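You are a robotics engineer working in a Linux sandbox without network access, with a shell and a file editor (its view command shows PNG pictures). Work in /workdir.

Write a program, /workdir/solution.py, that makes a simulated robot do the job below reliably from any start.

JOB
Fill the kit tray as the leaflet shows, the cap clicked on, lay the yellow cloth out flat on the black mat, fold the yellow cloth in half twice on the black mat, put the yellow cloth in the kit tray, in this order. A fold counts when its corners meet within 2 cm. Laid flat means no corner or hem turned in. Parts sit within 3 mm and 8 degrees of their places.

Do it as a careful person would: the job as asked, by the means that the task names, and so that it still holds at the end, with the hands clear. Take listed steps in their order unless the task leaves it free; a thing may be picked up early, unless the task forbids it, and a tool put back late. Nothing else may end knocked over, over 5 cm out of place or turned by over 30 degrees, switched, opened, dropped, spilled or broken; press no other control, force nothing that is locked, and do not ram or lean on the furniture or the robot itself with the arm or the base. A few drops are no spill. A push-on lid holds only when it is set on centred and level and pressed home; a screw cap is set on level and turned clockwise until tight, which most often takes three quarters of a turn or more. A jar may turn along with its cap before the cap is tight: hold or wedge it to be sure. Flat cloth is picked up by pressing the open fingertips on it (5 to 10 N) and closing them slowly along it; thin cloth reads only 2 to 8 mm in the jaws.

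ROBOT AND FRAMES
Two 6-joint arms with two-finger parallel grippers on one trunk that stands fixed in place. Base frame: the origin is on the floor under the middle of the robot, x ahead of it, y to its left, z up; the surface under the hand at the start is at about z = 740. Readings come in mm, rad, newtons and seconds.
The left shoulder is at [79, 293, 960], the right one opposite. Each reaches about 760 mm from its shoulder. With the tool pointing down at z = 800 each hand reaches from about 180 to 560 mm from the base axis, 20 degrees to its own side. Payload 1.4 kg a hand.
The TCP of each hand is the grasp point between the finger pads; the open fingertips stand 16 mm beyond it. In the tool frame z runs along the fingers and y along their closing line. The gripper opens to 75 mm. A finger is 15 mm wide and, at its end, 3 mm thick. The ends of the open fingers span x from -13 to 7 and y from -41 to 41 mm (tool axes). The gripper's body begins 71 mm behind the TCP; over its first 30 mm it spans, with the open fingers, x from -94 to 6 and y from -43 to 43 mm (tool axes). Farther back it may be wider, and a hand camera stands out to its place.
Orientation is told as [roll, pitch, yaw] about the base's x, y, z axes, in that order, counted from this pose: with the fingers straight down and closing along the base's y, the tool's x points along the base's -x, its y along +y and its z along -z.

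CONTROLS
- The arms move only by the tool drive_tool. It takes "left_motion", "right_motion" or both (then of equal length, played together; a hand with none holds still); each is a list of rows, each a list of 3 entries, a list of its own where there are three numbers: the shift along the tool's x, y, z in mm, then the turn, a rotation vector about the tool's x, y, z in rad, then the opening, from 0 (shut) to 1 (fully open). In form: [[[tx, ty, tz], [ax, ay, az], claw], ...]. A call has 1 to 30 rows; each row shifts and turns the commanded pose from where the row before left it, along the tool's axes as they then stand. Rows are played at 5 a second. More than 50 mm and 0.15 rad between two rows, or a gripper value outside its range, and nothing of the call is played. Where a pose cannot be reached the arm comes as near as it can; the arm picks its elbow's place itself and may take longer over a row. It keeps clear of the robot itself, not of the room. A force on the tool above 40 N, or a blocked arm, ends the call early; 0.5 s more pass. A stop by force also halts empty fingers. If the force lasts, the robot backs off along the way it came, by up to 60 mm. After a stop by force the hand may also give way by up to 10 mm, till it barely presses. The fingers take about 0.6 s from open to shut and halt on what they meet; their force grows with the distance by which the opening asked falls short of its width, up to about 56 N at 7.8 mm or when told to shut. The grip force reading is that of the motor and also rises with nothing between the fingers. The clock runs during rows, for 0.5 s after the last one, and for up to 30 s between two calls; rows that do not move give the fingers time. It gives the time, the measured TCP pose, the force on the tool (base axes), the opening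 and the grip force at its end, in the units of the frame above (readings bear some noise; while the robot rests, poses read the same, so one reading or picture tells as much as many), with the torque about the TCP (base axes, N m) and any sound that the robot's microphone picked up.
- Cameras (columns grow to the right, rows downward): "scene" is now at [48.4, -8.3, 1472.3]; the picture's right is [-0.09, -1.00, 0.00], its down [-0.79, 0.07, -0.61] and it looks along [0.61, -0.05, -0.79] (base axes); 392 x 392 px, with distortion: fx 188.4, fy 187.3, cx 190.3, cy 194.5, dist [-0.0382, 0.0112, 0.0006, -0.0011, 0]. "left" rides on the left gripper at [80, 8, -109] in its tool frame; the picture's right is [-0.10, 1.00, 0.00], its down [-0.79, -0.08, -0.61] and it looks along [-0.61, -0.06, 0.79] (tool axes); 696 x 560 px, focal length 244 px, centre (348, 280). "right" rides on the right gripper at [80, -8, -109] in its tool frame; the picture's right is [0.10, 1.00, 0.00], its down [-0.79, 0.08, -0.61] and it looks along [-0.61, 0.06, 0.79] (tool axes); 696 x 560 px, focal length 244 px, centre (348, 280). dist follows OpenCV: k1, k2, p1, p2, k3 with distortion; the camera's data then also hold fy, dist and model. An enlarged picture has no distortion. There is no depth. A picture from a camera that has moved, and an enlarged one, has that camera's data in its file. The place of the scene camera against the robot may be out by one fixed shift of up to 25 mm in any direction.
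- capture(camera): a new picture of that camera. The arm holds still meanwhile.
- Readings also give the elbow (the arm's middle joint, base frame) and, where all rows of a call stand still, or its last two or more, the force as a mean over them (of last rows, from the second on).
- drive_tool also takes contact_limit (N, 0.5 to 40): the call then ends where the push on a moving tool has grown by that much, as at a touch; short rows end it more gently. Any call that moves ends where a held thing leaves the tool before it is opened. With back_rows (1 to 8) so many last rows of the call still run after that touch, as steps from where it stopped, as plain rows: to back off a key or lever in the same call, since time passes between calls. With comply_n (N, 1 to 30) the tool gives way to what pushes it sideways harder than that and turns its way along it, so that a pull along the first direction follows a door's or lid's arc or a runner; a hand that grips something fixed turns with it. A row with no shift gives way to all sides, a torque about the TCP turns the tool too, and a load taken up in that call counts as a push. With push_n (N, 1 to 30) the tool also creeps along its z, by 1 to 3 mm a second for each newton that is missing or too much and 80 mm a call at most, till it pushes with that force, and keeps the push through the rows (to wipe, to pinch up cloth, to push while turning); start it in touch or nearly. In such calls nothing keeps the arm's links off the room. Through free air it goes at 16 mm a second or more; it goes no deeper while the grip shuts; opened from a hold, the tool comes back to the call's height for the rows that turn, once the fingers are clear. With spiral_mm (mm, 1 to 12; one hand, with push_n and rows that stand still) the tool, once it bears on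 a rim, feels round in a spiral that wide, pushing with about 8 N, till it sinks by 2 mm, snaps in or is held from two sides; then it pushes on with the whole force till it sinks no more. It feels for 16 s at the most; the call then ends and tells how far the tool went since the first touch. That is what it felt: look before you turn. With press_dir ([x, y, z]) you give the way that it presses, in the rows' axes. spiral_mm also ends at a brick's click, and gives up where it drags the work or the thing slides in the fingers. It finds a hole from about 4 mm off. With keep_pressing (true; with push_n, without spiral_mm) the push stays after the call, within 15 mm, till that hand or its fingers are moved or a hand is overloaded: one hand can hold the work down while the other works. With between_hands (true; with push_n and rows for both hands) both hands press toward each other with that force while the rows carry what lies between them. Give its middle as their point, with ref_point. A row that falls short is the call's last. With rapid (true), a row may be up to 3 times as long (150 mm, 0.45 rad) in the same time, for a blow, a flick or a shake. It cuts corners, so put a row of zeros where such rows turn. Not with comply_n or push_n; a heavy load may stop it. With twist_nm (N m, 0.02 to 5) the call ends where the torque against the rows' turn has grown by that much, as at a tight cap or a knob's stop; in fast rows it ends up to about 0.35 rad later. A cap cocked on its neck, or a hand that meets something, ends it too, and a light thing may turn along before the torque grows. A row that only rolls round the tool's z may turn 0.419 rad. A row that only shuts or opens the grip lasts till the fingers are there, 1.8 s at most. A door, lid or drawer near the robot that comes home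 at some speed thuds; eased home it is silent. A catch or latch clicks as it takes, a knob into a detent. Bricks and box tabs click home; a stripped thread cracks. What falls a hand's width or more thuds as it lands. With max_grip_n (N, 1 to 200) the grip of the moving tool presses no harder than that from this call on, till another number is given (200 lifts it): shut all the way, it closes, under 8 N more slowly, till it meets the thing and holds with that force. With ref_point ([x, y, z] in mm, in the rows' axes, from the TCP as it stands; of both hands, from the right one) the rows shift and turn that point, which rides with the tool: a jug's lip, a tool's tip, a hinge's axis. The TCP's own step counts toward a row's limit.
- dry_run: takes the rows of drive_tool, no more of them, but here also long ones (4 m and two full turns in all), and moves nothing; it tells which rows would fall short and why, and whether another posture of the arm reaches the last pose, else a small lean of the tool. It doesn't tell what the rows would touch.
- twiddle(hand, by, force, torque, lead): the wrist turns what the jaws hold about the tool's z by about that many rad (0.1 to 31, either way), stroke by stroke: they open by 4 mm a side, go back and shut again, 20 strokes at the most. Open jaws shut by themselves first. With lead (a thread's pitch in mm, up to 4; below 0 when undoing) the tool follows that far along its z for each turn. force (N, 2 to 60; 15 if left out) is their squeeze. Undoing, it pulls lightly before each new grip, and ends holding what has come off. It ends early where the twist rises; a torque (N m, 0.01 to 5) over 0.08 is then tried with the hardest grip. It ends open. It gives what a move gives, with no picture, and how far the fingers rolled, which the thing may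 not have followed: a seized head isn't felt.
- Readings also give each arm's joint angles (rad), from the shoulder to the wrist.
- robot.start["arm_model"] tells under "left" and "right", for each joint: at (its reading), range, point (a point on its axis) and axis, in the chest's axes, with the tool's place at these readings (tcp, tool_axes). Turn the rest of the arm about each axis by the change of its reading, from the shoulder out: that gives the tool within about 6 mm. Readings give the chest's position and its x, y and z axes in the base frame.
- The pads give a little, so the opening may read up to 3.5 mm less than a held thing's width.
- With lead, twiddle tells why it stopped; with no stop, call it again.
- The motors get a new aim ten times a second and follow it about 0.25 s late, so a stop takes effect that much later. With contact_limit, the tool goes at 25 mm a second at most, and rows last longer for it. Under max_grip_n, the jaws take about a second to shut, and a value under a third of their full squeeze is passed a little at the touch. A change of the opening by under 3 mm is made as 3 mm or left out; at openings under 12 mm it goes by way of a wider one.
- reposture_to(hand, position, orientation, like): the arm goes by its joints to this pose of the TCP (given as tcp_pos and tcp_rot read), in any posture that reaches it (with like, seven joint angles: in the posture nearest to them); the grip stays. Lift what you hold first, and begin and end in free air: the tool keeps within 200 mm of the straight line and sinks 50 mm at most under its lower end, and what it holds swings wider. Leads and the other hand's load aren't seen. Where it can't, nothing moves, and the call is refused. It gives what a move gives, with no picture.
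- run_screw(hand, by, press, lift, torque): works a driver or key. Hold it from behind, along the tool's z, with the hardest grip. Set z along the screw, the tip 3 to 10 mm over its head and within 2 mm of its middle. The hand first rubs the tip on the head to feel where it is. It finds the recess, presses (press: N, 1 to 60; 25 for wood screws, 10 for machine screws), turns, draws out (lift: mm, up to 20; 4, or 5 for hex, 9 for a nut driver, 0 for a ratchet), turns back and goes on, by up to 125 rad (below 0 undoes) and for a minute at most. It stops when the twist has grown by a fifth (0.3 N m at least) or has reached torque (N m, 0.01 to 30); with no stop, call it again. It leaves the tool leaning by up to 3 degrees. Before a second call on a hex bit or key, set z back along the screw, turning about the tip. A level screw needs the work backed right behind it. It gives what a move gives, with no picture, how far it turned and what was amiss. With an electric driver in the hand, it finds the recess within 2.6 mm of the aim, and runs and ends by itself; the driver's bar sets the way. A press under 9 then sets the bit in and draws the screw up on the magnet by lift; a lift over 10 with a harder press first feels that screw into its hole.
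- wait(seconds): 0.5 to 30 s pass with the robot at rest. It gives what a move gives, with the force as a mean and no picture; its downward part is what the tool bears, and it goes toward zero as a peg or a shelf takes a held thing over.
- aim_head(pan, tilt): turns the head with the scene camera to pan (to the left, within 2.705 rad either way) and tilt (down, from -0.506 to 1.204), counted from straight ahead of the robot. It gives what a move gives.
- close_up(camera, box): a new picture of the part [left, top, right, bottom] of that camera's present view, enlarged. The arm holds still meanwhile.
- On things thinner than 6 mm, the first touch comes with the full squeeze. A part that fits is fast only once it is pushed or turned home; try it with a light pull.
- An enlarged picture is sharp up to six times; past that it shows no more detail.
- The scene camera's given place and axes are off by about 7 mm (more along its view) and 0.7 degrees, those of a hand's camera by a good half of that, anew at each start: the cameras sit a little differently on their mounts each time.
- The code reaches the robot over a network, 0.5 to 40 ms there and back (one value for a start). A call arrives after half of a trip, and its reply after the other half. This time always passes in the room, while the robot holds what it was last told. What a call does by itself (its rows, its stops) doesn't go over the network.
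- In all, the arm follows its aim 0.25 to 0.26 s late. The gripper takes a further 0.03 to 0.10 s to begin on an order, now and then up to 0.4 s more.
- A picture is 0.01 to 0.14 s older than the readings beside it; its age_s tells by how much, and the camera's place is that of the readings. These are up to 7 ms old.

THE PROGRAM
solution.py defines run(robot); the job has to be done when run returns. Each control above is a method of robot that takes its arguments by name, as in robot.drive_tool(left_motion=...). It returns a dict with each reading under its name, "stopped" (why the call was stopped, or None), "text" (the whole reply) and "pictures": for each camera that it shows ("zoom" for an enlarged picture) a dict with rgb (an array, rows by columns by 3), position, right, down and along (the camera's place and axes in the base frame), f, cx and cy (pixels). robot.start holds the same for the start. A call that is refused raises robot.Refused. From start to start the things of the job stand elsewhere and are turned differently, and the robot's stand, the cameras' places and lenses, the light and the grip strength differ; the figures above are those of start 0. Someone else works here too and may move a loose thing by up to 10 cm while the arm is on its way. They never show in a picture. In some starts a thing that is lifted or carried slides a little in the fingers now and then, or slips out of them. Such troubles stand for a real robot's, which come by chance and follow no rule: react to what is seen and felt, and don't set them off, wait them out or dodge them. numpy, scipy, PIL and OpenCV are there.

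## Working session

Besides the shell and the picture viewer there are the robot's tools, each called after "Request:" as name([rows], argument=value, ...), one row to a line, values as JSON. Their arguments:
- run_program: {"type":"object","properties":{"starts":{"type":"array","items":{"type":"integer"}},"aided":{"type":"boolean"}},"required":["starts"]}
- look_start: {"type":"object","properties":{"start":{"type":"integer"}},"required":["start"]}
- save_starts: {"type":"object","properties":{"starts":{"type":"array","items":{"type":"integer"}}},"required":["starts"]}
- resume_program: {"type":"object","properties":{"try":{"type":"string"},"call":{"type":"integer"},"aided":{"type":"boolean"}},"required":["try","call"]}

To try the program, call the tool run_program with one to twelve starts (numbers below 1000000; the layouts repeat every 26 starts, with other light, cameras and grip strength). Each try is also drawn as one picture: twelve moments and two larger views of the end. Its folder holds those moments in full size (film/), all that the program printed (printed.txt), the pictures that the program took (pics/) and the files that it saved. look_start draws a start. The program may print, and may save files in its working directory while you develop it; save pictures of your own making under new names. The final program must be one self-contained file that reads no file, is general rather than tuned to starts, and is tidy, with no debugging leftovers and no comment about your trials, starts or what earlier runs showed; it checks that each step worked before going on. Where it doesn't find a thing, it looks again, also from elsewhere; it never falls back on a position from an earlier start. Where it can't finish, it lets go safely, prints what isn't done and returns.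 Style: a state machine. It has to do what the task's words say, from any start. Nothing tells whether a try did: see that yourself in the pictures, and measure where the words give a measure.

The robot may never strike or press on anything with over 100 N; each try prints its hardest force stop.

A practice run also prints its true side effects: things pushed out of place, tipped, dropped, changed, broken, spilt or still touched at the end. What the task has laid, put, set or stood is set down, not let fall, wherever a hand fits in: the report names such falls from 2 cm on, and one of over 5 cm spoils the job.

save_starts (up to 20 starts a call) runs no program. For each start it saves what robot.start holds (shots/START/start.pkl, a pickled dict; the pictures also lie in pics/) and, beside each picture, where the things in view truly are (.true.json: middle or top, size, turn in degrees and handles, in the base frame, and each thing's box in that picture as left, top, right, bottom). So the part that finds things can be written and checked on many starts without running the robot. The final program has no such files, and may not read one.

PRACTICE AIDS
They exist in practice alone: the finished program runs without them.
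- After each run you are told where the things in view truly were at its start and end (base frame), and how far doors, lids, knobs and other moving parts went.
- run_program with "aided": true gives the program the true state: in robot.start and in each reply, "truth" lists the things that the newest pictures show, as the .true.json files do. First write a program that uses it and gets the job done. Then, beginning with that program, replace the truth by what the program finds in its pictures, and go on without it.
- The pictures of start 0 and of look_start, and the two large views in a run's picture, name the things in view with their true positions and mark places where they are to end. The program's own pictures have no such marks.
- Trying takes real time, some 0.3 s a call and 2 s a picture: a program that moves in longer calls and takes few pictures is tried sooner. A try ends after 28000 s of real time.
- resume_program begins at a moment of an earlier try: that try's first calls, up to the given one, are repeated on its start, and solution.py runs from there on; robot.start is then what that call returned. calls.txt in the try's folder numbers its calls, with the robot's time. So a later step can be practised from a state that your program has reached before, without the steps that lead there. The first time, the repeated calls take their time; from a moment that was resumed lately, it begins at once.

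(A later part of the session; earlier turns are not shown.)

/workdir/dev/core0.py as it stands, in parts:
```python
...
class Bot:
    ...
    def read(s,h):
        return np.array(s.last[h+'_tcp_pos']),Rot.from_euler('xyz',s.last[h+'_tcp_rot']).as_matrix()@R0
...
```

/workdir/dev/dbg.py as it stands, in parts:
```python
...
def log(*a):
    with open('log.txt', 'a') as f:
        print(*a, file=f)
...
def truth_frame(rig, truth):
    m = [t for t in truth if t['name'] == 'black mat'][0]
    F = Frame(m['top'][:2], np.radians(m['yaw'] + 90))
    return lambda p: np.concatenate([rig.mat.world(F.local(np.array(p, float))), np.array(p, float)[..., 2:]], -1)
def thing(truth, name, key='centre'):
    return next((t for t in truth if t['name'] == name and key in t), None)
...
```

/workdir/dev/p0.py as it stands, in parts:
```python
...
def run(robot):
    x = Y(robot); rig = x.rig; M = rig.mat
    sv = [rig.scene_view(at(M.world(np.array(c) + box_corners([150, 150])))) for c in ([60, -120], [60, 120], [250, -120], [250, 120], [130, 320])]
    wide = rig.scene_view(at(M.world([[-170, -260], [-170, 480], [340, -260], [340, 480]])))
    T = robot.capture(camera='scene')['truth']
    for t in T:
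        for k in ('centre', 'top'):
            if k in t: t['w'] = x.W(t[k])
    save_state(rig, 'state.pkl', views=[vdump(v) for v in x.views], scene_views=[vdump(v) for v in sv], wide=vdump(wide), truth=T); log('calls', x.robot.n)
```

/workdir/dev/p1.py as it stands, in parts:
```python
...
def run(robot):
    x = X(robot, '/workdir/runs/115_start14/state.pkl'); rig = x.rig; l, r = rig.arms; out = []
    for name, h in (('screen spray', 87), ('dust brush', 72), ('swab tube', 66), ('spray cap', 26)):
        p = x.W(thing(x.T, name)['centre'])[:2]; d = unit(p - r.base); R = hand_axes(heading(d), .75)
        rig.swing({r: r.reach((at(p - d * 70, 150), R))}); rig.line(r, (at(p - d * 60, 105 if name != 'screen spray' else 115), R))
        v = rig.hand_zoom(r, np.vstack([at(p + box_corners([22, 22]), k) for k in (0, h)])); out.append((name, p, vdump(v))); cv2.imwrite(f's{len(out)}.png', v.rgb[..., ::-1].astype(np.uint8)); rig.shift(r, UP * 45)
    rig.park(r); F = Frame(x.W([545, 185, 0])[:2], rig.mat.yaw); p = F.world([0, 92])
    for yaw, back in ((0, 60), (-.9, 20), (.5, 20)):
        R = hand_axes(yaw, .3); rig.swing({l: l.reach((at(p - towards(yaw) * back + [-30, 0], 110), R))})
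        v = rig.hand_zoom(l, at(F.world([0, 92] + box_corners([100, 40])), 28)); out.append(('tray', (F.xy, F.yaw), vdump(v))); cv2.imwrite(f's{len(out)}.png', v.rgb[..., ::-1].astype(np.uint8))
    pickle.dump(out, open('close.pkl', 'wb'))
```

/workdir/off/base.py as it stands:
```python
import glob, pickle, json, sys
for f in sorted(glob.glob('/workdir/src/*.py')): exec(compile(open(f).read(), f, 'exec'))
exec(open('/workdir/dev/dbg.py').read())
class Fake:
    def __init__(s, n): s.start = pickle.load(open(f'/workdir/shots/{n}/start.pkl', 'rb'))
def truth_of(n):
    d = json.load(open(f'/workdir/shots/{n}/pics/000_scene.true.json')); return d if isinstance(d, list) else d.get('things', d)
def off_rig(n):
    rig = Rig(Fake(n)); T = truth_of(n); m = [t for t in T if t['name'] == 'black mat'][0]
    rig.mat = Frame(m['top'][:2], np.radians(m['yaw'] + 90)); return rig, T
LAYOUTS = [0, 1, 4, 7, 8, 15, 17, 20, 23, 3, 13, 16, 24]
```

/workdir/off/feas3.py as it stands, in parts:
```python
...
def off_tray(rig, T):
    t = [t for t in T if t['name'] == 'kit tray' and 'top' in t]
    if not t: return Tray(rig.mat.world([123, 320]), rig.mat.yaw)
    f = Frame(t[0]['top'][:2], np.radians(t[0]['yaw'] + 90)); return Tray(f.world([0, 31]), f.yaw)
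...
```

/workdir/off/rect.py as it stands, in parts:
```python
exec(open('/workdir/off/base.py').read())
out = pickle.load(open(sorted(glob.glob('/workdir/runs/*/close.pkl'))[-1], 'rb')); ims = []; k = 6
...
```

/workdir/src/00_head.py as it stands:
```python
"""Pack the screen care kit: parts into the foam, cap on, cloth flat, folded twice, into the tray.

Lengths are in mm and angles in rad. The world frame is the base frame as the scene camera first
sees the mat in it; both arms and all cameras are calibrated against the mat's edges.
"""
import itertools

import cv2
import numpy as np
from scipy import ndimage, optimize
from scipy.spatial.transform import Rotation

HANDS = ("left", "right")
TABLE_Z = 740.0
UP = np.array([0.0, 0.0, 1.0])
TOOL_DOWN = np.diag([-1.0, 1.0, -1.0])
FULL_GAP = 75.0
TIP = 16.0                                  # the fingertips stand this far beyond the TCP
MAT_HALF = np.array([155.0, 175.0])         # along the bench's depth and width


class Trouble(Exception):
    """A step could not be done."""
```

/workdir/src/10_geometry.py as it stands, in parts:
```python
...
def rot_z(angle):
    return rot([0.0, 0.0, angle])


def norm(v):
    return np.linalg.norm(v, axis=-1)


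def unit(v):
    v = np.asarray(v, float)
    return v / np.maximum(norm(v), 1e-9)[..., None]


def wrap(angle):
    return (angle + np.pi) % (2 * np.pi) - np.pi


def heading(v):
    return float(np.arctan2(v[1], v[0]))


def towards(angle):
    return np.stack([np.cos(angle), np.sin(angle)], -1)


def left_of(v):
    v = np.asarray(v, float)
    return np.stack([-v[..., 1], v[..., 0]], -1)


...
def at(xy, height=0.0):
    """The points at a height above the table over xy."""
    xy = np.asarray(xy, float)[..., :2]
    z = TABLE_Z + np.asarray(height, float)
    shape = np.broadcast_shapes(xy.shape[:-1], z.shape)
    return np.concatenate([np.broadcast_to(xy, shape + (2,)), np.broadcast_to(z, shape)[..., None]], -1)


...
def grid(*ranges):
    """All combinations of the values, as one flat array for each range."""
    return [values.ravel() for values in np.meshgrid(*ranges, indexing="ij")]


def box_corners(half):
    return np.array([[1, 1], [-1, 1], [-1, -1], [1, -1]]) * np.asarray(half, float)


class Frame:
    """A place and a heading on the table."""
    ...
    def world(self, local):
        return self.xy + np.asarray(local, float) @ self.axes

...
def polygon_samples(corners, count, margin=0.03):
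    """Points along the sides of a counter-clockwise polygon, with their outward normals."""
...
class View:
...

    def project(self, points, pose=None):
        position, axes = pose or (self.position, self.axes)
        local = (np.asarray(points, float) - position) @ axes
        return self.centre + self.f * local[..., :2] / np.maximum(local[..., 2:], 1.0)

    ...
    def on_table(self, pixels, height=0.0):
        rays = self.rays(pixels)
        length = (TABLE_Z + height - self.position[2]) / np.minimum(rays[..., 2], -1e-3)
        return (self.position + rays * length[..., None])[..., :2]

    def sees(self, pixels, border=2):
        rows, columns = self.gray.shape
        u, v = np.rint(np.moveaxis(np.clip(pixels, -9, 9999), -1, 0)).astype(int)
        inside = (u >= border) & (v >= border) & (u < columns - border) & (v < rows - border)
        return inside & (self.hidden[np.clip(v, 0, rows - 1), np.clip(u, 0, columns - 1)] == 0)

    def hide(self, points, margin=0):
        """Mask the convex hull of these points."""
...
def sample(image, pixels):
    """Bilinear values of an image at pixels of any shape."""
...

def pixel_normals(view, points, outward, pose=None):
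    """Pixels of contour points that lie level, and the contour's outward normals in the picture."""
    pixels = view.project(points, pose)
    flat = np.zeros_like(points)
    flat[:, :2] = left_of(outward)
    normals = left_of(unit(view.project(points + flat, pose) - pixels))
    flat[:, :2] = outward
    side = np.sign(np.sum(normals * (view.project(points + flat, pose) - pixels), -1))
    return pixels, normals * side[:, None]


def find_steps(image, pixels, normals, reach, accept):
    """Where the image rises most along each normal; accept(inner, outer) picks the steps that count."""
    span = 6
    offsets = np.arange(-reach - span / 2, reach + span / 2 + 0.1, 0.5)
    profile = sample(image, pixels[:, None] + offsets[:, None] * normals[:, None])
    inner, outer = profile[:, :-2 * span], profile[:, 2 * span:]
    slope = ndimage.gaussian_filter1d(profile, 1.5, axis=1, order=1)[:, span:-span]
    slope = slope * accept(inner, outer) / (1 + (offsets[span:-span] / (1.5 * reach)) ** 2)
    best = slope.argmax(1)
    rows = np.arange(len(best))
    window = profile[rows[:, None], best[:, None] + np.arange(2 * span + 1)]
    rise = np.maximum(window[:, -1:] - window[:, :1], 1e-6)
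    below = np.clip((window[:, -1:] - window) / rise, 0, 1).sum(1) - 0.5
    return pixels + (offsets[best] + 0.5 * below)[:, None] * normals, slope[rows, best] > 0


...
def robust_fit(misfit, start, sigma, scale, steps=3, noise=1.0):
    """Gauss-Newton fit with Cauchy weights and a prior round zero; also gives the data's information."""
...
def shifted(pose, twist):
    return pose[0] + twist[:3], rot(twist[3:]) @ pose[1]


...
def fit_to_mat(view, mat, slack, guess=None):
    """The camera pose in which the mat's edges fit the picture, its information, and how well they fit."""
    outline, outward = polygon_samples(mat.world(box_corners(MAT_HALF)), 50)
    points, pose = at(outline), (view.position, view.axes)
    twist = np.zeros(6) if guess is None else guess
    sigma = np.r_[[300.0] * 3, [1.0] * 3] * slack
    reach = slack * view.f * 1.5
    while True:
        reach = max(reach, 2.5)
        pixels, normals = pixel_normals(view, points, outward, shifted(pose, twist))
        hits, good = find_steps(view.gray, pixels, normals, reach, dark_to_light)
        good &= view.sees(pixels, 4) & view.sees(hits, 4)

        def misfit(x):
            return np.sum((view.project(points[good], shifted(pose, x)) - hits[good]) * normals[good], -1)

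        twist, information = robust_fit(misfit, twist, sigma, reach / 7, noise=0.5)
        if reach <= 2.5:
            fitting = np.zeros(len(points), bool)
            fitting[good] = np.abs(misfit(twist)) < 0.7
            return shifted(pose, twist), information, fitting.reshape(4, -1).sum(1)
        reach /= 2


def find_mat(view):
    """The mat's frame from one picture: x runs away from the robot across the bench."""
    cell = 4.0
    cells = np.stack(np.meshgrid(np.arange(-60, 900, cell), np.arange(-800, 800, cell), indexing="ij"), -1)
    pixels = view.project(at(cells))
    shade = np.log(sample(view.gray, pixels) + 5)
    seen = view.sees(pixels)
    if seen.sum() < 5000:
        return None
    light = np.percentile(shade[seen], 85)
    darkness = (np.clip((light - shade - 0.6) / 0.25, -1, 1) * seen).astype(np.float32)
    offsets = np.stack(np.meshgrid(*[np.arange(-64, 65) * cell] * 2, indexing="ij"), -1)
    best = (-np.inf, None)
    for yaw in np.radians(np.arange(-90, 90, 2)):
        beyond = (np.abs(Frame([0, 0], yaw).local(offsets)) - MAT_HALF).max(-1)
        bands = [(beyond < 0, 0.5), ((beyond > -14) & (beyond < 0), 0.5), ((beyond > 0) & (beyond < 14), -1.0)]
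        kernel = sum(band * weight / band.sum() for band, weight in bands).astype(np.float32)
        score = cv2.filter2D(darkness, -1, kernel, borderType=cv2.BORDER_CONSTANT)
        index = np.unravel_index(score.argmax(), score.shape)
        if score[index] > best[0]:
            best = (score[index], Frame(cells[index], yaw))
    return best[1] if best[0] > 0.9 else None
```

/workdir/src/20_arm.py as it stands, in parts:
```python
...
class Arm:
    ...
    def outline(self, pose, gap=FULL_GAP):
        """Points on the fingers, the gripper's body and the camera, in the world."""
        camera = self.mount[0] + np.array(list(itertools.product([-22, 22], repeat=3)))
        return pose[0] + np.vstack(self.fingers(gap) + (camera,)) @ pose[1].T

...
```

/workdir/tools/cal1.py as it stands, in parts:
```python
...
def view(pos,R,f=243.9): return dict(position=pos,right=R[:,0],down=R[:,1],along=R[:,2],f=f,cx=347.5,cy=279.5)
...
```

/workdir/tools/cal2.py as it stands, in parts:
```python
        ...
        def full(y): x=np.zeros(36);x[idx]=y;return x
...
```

View /workdir/view/a.png

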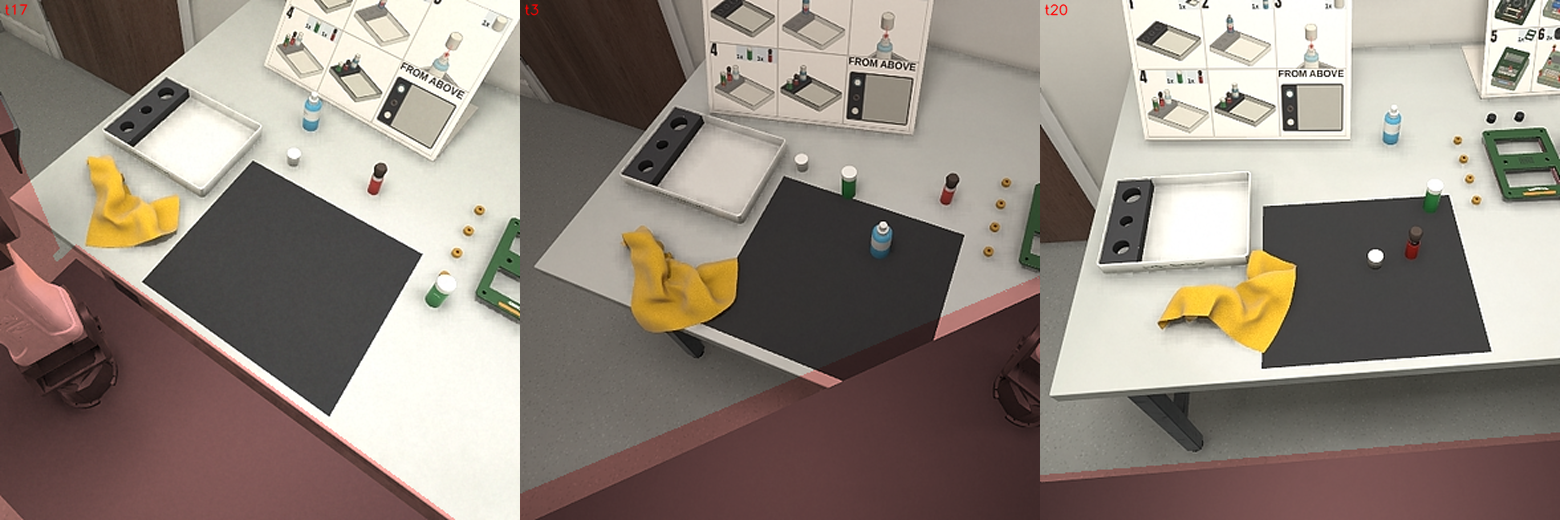

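```bash
cd /workdir; python3 - <<'E'
p='src/10_geometry.py'; s=open(p).read()
a=s.index('def pixel_normals('); b=s.index('def find_steps(')
s=s[:a]+'''def pixel_normals(view, points, tangents, outward, pose=None):
    """Pixels of the points of a contour, and its outward normals in the picture."""
    pixels = view.project(points, pose)
    normals = left_of(unit(view.project(points + tangents, pose) - pixels))
    side = np.sign(np.sum(normals * (view.project(points + outward, pose) - pixels), -1))
    return pixels, normals * side[:, None]


def level_contour(xy, outward, height=0.0):
    """Points, tangents and outward directions of a contour that lies level."""
    return at(xy, height), at(left_of(outward), -TABLE_Z), at(outward, -TABLE_Z)


'''+s[b:]
s=s.replace('''    outline, outward = polygon_samples(mat.world(box_corners(MAT_HALF)), 50)
    points, pose = at(outline), (view.position, view.axes)''','''    points, tangents, outward = level_contour(*polygon_samples(mat.world(box_corners(MAT_HALF)), 50))
    pose = (view.position, view.axes)''').replace("pixel_normals(view, points, outward, shifted(pose, twist))","pixel_normals(view, points, tangents, outward, shifted(pose, twist))")
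s=s.replace('''def find_mat(view):''','''def fit_contour(view, image, contour, sigma, reach, accept):
    """The values x, near zero, for which contour(x) lies where the image rises outwards, and the share that fits.

    The search begins reach mm to either side of the contour."""
    x = np.zeros(len(sigma))
    scale = view.f / norm(contour(x)[0].mean(0) - view.position)
    reach, finest = reach * scale, max(2.0, 0.8 * scale)
    while True:
        reach = max(reach, finest)
        pixels, normals = pixel_normals(view, *contour(x))
        hits, good = find_steps(image, pixels, normals, reach, accept)
        seen = view.sees(pixels, 4)
        good &= seen & view.sees(hits, 4)

        def misfit(values):
            return np.sum((view.project(contour(values)[0][good]) - hits[good]) * normals[good], -1)

        x = robust_fit(misfit, x, sigma, reach / 5, noise=finest / 2)[0]
        if reach <= finest:
            return x, np.sum(np.abs(misfit(x)) < finest / 2) / max(seen.sum(), len(seen) / 3)
        reach /= 2


def find_mat(view):''')
s=s.replace('''    def project(self, points, pose=None):''','''    @functools.cached_property
    def balanced(self):
        """The picture without its colour cast."""
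        rgb = self.rgb[::4, ::4].reshape(-1, 3) + 1
        plain = rgb[np.ptp(rgb, axis=1) < 0.35 * rgb.max(1)]
        cast = np.median(plain / plain.mean(1, keepdims=True), 0) if len(plain) > len(rgb) / 5 else 1.0
        return (self.rgb / cast).astype(np.float32)

    def project(self, points, pose=None):''')
open(p,'w').write(s)
p='src/00_head.py'; s=open(p).read(); s=s.replace("import itertools","import functools\nimport itertools"); open(p,'w').write(s)
E
cat > src/40_tray.py <<'E'


# ---------------------------------------------------------------- seeing the tray

class Tray(Frame):
    """The kit tray; its y runs from the bed towards the foam strip, and the spray's hole lies towards its x."""

    HALF = np.array([95.0, 125.0])
    FLOOR, FOAM, RIM = 4.0, 29.0, 30.0
    HOLES = {"spray": (55.0, 16.7), "brush": (-3.0, 11.1), "tube": (-57.5, 13.6)}      # x and radius

    @property
    def bed(self):
        return Frame(self.world([0, -31]), self.yaw)

    def hole(self, name):
        return self.world([self.HOLES[name][0], 90.0])

    def foam_corners(self):
        return at(self.world([0, 90] + box_corners([98, 38])), self.FOAM)

    def obstacles(self):
        boxes = {"bed": ([0, -31], [90, 89], self.RIM), "foam": ([0, 92], [95, 33], self.RIM),
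                 "near rim": ([-92, 0], [3, 125], 14), "far rim": ([92, 0], [3, 125], 14), "end rim": ([0, -122], [95, 3], 14)}
        return {name: (Frame(self.world(middle), self.yaw), np.array(half, float), height)
                for name, (middle, half, height) in boxes.items()}

    def fitted(self, view, reach=8.0, rise=0.5):
        """The tray as the foam's edges and holes show it, how much higher they seem, and the share that fits."""
        edge, outward = polygon_samples([0, 90] + box_corners([90, 30]), 24, 0.08)
        open_side = outward[:, 1] < -0.5
        heights = np.where(open_side & (self.local(view.position)[1] < 60), self.FLOOR, self.FOAM)
        for x, radius in self.HOLES.values():
            ring = towards(heading(self.local([x, 90] @ self.axes + 2 * self.xy - view.position[:2]) - [x, 90] * np.ones(2) * 0
                                   - 0) * 0 + heading([x, 90] - self.local(view.position)) + np.linspace(-1.3, 1.3, 14))
            edge, outward = np.vstack([edge, [x, 90] + ring * radius]), np.vstack([outward, ring])
            heights = np.r_[heights, np.full(len(ring), self.FOAM)]

        def moved(x):
            yaw = self.yaw + x[2]
            return Tray(self.world([0, 90]) + x[:2] - left_of(towards(yaw)) * 90, yaw)

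        def contour(x):
            return level_contour(moved(x).world(edge), outward @ moved(x).axes, heights + x[3])

        x, share = fit_contour(view, np.log(view.gray + 5), contour, [reach, reach, reach / 60, rise], reach,
                               lambda inner, outer: (outer - inner > 0.15) & (inner < 4.8))
        return moved(x), x[3], share


def find_tray(view, mat):
    """The tray, from the dark foam strip beside its light bed, or None."""
    cell = 4.0
    cells = mat.world(np.stack(np.meshgrid(np.arange(-260, 420, cell), np.arange(-400, 640, cell), indexing="ij"), -1))
    pixels = view.project(at(cells, Tray.FOAM))
    shade, seen = np.log(sample(view.gray, pixels) + 5), view.sees(pixels)
    if seen.sum() < 2000:
        return None
    darkness = (np.clip((np.percentile(shade[seen], 85) - shade - 0.6) / 0.25, -1, 1) * seen).astype(np.float32)
    offsets = np.stack(np.meshgrid(*[np.arange(-34, 35) * cell] * 2, indexing="ij"), -1)
    best = (-np.inf, None)
    for yaw in np.radians(np.arange(-180, 180, 4)):
        local = Frame([0, 0], yaw).local(offsets)
        beyond = (np.abs(local) - [90, 30]).max(-1)
        bed = (np.abs(local - [0, -70]) < [75, 22]).all(-1)
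        bands = [(beyond < -2, 1.0), ((beyond > 2) & (beyond < 9), -0.7), (bed, -0.3)]
        kernel = sum(band * weight / band.sum() for band, weight in bands).astype(np.float32)
        score = cv2.filter2D(darkness, -1, kernel, borderType=cv2.BORDER_CONSTANT) * (mat.local(cells)[..., 0] < 300)
        index = np.unravel_index(score.argmax(), score.shape)
        if score[index] > best[0]:
            best = (score[index], Frame(cells[index], mat.yaw + yaw))
    score, foam = best
    trays = [Tray(foam.world([0, -90 * sense]), foam.yaw + np.pi * (sense < 0)).fitted(view, 10) for sense in (1, -1)]
    tray, _, share = max(trays, key=lambda fit: fit[2])
    return tray if score > 1.0 and share > 0.4 else None


# ---------------------------------------------------------------- seeing the parts

def blueness(rgb):
    return (rgb[..., 2] - rgb[..., 0]) / (rgb.mean(-1) + 20) / 0.6


def greenness(rgb):
    return (rgb[..., 1] - np.maximum(rgb[..., 0], rgb[..., 2])) / (rgb.mean(-1) + 20) / 0.65


def redness(rgb):
    return (rgb[..., 0] - 1.5 * np.maximum(rgb[..., 1], rgb[..., 2])) / (rgb.mean(-1) + 20) / 0.85


class Part:
    """A round part. Its pose is the middle of its foot and its axis; bands are the heights that have its colour."""

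    def __init__(self, name, radius, height, grip, colour, bands):
        self.name, self.radius, self.height, self.grip, self.colour, self.bands = name, radius, height, grip, colour, bands

    def tone(self, view):
        return self.colour(view.balanced)

    def surface(self, eye, foot, axis, heights, shares, out=0.0):
        """Points on the side that faces the eye, and the normals there; a share of 1 or -1 is on its outline."""
        foot, axis = foot[..., None, :], axis[..., None, :]
        towards_eye = eye - foot - axis * np.sum((eye - foot) * axis, -1, keepdims=True)
        angle = np.arccos(np.minimum(self.radius / norm(towards_eye), 1))[..., None] * shares[:, None]
        normals = np.cos(angle) * unit(towards_eye) + np.sin(angle) * np.cross(axis, unit(towards_eye))
        return foot + axis * heights[:, None] + normals * (self.radius + out), normals

    def contour(self, eye, foot, axis):
        """Points round the coloured bands, with tangents and outward directions."""
        pieces = []
        for low, high in self.bands:
            points, normals = self.surface(eye, foot, axis, *grid(np.arange(low + 2, high - 1, 2.0), [-1, 1]))
            pieces.append((points, 0 * points + axis, normals))
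            for height, sense in ((low, -1), (high, 1))[:1 + (high < self.height - 9)]:
                points, normals = self.surface(eye, foot, axis, *grid([height], np.linspace(-0.75, 0.75, 12)))
                pieces.append((points, np.cross(axis, normals), 0 * points + axis * sense))
        return [np.vstack(values) for values in zip(*pieces)]

    def hull(self, foot, axis):
        across = np.linalg.svd(axis[None])[2][1:]
        return np.vstack([foot + axis * height + box_corners([self.radius + 2] * 2) @ across for height in (-1, self.height + 1)])

    def scores(self, view, feet, axes):
        """How well the picture shows the part at each of these poses, from 0 to 1."""
        low, high = self.bands[0]
        probes = [(grid(np.r_[np.concatenate([np.linspace(a + 3, b - 3, 4) for a, b in self.bands])], [-0.45, 0, 0.45]), 0, 1),
                  (grid(np.linspace(low + 5, high - 5, 3), [-1, 1]), 5, -0.6), (grid([low - 7, high + 7], [-0.3, 0.3]), 0, -0.6)]
        image, total = np.clip(self.tone(view) * 2.5 - 0.6, 0, 1).astype(np.float32), 0
        for (heights, shares), out, weight in probes:
            pixels = view.project(self.surface(view.position, feet, axes, heights, shares, out)[0])
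            total = total + weight * (sample(image, pixels) * view.sees(pixels)).mean(-1)
        return total

    def guesses(self, view):
        """Poses, standing and lying, that put the first band on the pixels of the part's colour."""
        pixels = np.argwhere((self.tone(view) > 0.5) & (view.hidden == 0))[:, ::-1]
        pixels, middle = pixels[::len(pixels) // 1500 + 1], np.mean(self.bands[0])
        standing = at(view.on_table(pixels, middle))
        axes = at(towards(np.arange(24) * np.pi / 12), -TABLE_Z)
        lying = at(view.on_table(pixels[::2], self.radius), self.radius)[:, None] - axes * middle
        return (np.vstack([standing, lying.reshape(-1, 3)]),
                np.vstack([0 * standing + UP, np.broadcast_to(axes, lying.shape).reshape(-1, 3)]))

    def fit(self, view, pose, sigma, reach):
        """The pose to which the part's contour leads; pose(x) gives the foot and the axis. Also the share that fits."""
        x, share = fit_contour(view, -self.tone(view), lambda x: self.contour(view.position, *pose(x)), sigma, reach, self.is_edge)
        return pose(x), share

    @staticmethod
    def is_edge(inner, outer):
        return (inner < -0.35) & (outer > 0.7 * inner)

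    def find(self, view, allowed):
        """The part's pose on the bench, where allowed(xy) is true, or None."""
        feet, axes = self.guesses(view)
        feet, axes = feet[allowed(feet[:, :2])], axes[allowed(feet[:, :2])]
        if len(feet) == 0:
            return None
        scores = self.scores(view, feet, axes) - 0.05 * (axes[:, 2] < 0.5)
        fits = []
        for choice in (axes[:, 2] > 0.5, axes[:, 2] < 0.5):
            best = np.argmax(np.where(choice, scores, -1))
            if choice[best] and scores[best] > max(0.6, scores.max() - 0.2):
                foot, axis = feet[best], axes[best]
                pose, share = self.fit(view, lambda x: (foot + x[:3], rot_z(x[3]) @ axis), [6, 6, 0.5, 0.2], 5)
                fits.append((share + 0.1 * axis[2], pose))
        share, pose = max(fits, key=lambda fit: fit[0], default=(0, None))
        return pose if share > 0.5 else None


class WhiteTop(Part):
    """A part that is known by its top, a disc lighter than all round it."""

    RING = towards(np.arange(36) * np.pi / 18)

    def __init__(self, name, radius, height, grip, top_radius):
        super().__init__(name, radius, height, grip, None, None)
        self.top_radius = top_radius

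    def tone(self, view):
        return np.log(view.gray + 5)

    def contour(self, eye, foot, axis):
        first = unit(np.cross(axis, [0.6, 0.8, 0.0]))
        ring = self.RING @ np.array([first, np.cross(axis, first)])
        return foot + axis * self.height + ring * self.top_radius, np.cross(axis, ring), ring

    @staticmethod
    def is_edge(inner, outer):
        return outer - inner > 0.03

    def guesses(self, view):
        blurred = cv2.GaussianBlur(view.gray, (0, 0), 1.0)
        light = (blurred > 0.92 * ndimage.maximum_filter(blurred, 25)) & (blurred > 0.85 * np.percentile(blurred, 80))
        cells = np.unique(np.rint(view.on_table(np.argwhere(light & (view.hidden == 0))[:, ::-1], self.height) / 2), axis=0) * 2
        return at(cells), 0 * at(cells) + UP

    def scores(self, view, feet, axes):
        image, tops = cv2.GaussianBlur(self.tone(view), (0, 0), 0.7), feet + UP * self.height
        inner, outer = (view.project(tops[:, None] + at(self.RING[::3] * radius, -TABLE_Z)) for radius in (7.5, 17.5))
        side = view.project(self.surface(view.position, feet, axes, *grid([self.height / 2], [-0.3, 0.3]))[0])
        top = sample(image, inner).min(-1)
        apart = np.clip((top - np.sort(sample(image, outer), -1)[:, -2]) / 0.05, -1, 2)
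        shaded = np.clip((top - sample(image, side).max(-1)) / 0.2, -1, 1)
        return (0.35 * apart + 0.5 * shaded) * view.sees(inner).all(-1)


SPRAY = Part("spray", 16.0, 87.0, 48.0, blueness, [(0.0, 27.5), (55.7, 63.0)])
TUBE = Part("tube", 12.6, 66.0, 48.0, greenness, [(0.0, 55.5)])
BRUSH = Part("brush", 10.2, 72.0, 42.0, redness, [(0.0, 42.7)])
CAP = WhiteTop("cap", 12.4, 26.0, 19.0, 12.0)
E
python3 - <<'E'
p='/workdir/src/40_tray.py'; s=open(p).read()
a=s.index("            ring = towards(heading(self.local([x"); b=s.index("            edge, outward = np.vstack([edge")
s=s[:a]+"            ring = towards(heading([x, 90] - self.local(view.position)) + np.linspace(-1.3, 1.3, 14))\n"+s[b:]
s=s.replace("for height, sense in ((low, -1), (high, 1))[:1 + (high < self.height - 9)]:","for height, sense in ((low, -1), (high, 1))[:1 + (low == 0)]:")
open(p,'w').write(s)
E
cat > off/det.py <<'E'
exec(open('/workdir/off/base.py').read())
NAMES = dict(spray='screen spray', tube='swab tube', brush='dust brush', cap='spray cap')
for f in sorted(glob.glob('/workdir/runs/115*/state.pkl')):
    d = pickle.load(open(f, 'rb')); M = Frame(*d['mat']); n = int(f.split('start')[1].split('/')[0]); T = truth_of(n) + d['truth']
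    class R: mat = M
    W = truth_frame(R, T); allowed = lambda xy: (np.abs(M.local(xy) - [80, 50]) < [250, 420]).all(-1)
    for label, vs in (('wide', [d['wide']]), ('tile', d['scene_views']), ('hand', d['views'][::3])):
        out = {}
        for v in map(vload, vs):
            t0 = time.time(); tr = find_tray(v, M); t = thing(T, 'kit tray', 'top')
            if tr is not None and t: out.setdefault('tray', []).append(np.r_[tr.bed.xy - W(t['top'])[:2], np.degrees(wrap(tr.yaw - M.yaw - np.radians(t['yaw'] - thing(T, 'black mat', 'top')['yaw'])))].round(1).tolist())
            for P in (SPRAY, TUBE, BRUSH, CAP):
                pose = P.find(v, allowed); tp = W(thing(T, NAMES[P.name])['centre'])
                if pose is not None: out.setdefault(P.name, []).append((pose[0] - tp)[:2].round(1).tolist() + ['LYING'] * int(pose[1][2] < .5))
                if P is not CAP: v.hide(P.hull(at(tp), UP))
        print(n, label, round(time.time() - t0, 1), str(out).replace('], [', '|').replace(', ', ' ').replace("'", ''))
E
python3 off/det.py
```

```text
14 wide 0.4 {tray: [[-0.3 1.6 0.1]] brush: [[1.2 -2.3]] cap: [[-3.7 0.0]]}
14 tile 0.3 {spray: [[1.8 -0.8|1.9 -0.9]] brush: [[1.1 -0.4|1.2 -0.7|1.3 -0.9|0.7 -1.2]] cap: [[-2.0 0.0|-1.8 -0.1|-1.7 -0.1|-1.7 -0.0]] tube: [[1.9 -0.3|2.1 -0.2|2.1 -0.1]] tray: [[-1.0 2.0 0.1]]}
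14 hand 0.4 {tray: [[0.0 3.7 -0.2|0.5 4.4 0.2|-3.1 158.6 -178.8]] spray: [[4.8 -9.3|3.1 -1.9|3.7 3.2]] tube: [[12.4 -11.1|1.6 1.6|2.8 4.4]] cap: [[-0.7 -0.7|-2.3 0.1|-3.6 7.6|-1.8 -0.7|-1.8 -2.3]] brush: [[3.2 -4.1|1.2 -0.1|2.0 2.7]]}
17 wide 0.3 {tray: [[-0.7 0.3 0.3]] cap: [[-0.5 0.3]]}
17 tile 0.3 {tube: [[0.0 -0.9]] brush: [[1.8 0.2|1.8 0.4|1.8 0.1]] spray: [[2.6 2.0|2.6 2.0|2.5 1.9]] cap: [[-1.3 0.0|-1.3 0.1|-229.9 64.7]] tray: [[-1.6 1.0 0.3]]}
17 hand 0.5 {spray: [[3.6 1.3|4.8 -1.5|4.6 6.2|4.8 5.0|4.9 7.4]] tube: [[3.6 -5.0|6.8 -15.5|0.1 -1.2|2.6 2.7]] cap: [[-0.4 0.2|-0.3 1.3|0.8 1.1|1.4 2.5]] tray: [[-1.0 2.1 0.1|-0.4 181.4 -179.7]] brush: [[7.5 4.5]]}
20 wide 0.4 {tray: [[-1.4 0.1 0.1]] spray: [[2.6 -0.7]] tube: [[0.3 -0.2]] brush: [[1.5 -0.8]] cap: [[-3.3 0.9]]}
20 tile 0.3 {tube: [[-0.7 0.5|-0.7 0.4]] brush: [[0.6 -0.3|0.1 -0.1]] cap: [[-1.7 0.4|-1.9 0.4]] spray: [[2.6 -0.8]] tray: [[-1.6 0.4 0.1]]}
20 hand 0.5 {tray: [[-1.2 1.8 -0.1|-1.1 3.0 -0.2]] tube: [[-0.4 0.8|0.1 -3.3|-0.0 0.2]] brush: [[1.3 -2.4|2.0 -5.7|0.5 1.2|1.2 -1.0]] cap: [[-1.7 2.1|-78.1 321.1|-0.5 1.0|-1.3 -1.4|-1.5 0.6]] spray: [[8.9 -9.2|2.9 -3.8|2.9 1.0|4.2 -1.5]]}
25 wide 0.3 {tray: [[-2.0 -0.8 0.0]] tube: [[0.8 -1.1]] brush: [[1.4 -1.4]] cap: [[-1.2 0.7]]}
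25 tile 0.4 {tube: [[0.8 -0.7|0.8 -0.6]] brush: [[0.6 -0.7|0.6 -0.7|0.6 -0.6|0.5 -0.7]] tray: [[-2.5 -0.6 0.0|-2.5 -0.6 -0.0|-2.5 -0.6 -0.0]] cap: [[-1.1 0.6|-1.0 0.7|-1.1 0.6]]}
25 hand 0.4 {tray: [[-1.6 -1.0 0.0|-1.5 0.8 -0.2|0.6 -41.0 -8.3]] spray: [[0.5 -1.0|0.4 -1.0|10.2 -16.8|5.9 -12.1]] tube: [[2.3 -5.3|1.6 -2.3]] brush: [[0.6 -3.1|1.0 -2.5|0.8 -1.9|1.5 -15.2]] cap: [[-0.6 1.5|-0.4 0.8|-10.3 -29.1|-27.5 -26.9]]}
3 wide 0.3 {tray: [[-1.6 0.1 -0.0]] tube: [[0.1 -0.1]] brush: [[1.0 -1.2]] cap: [[-1.6 0.6]]}
3 tile 0.3 {tube: [[0.2 -0.5|0.4 -0.5|0.3 -0.5|0.4 -0.4]] brush: [[0.6 -0.5|0.7 -0.4]] cap: [[-1.2 0.5|-1.3 0.5|-1.3 0.5]] tray: [[-248.4 -146.7 -0.0|-1.2 0.8 0.1]]}
3 hand 0.4 {tray: [[4.7 -1.4 0.8|2.1 2.8 -0.0]] spray: [[0.9 -5.6|0.3 -8.1|0.2 -0.4]] tube: [[-1.6 0.5|-0.9 -1.3|2.4 2.8]] cap: [[-1.0 2.2|-0.1 0.6|-1.3 0.3]]}
```

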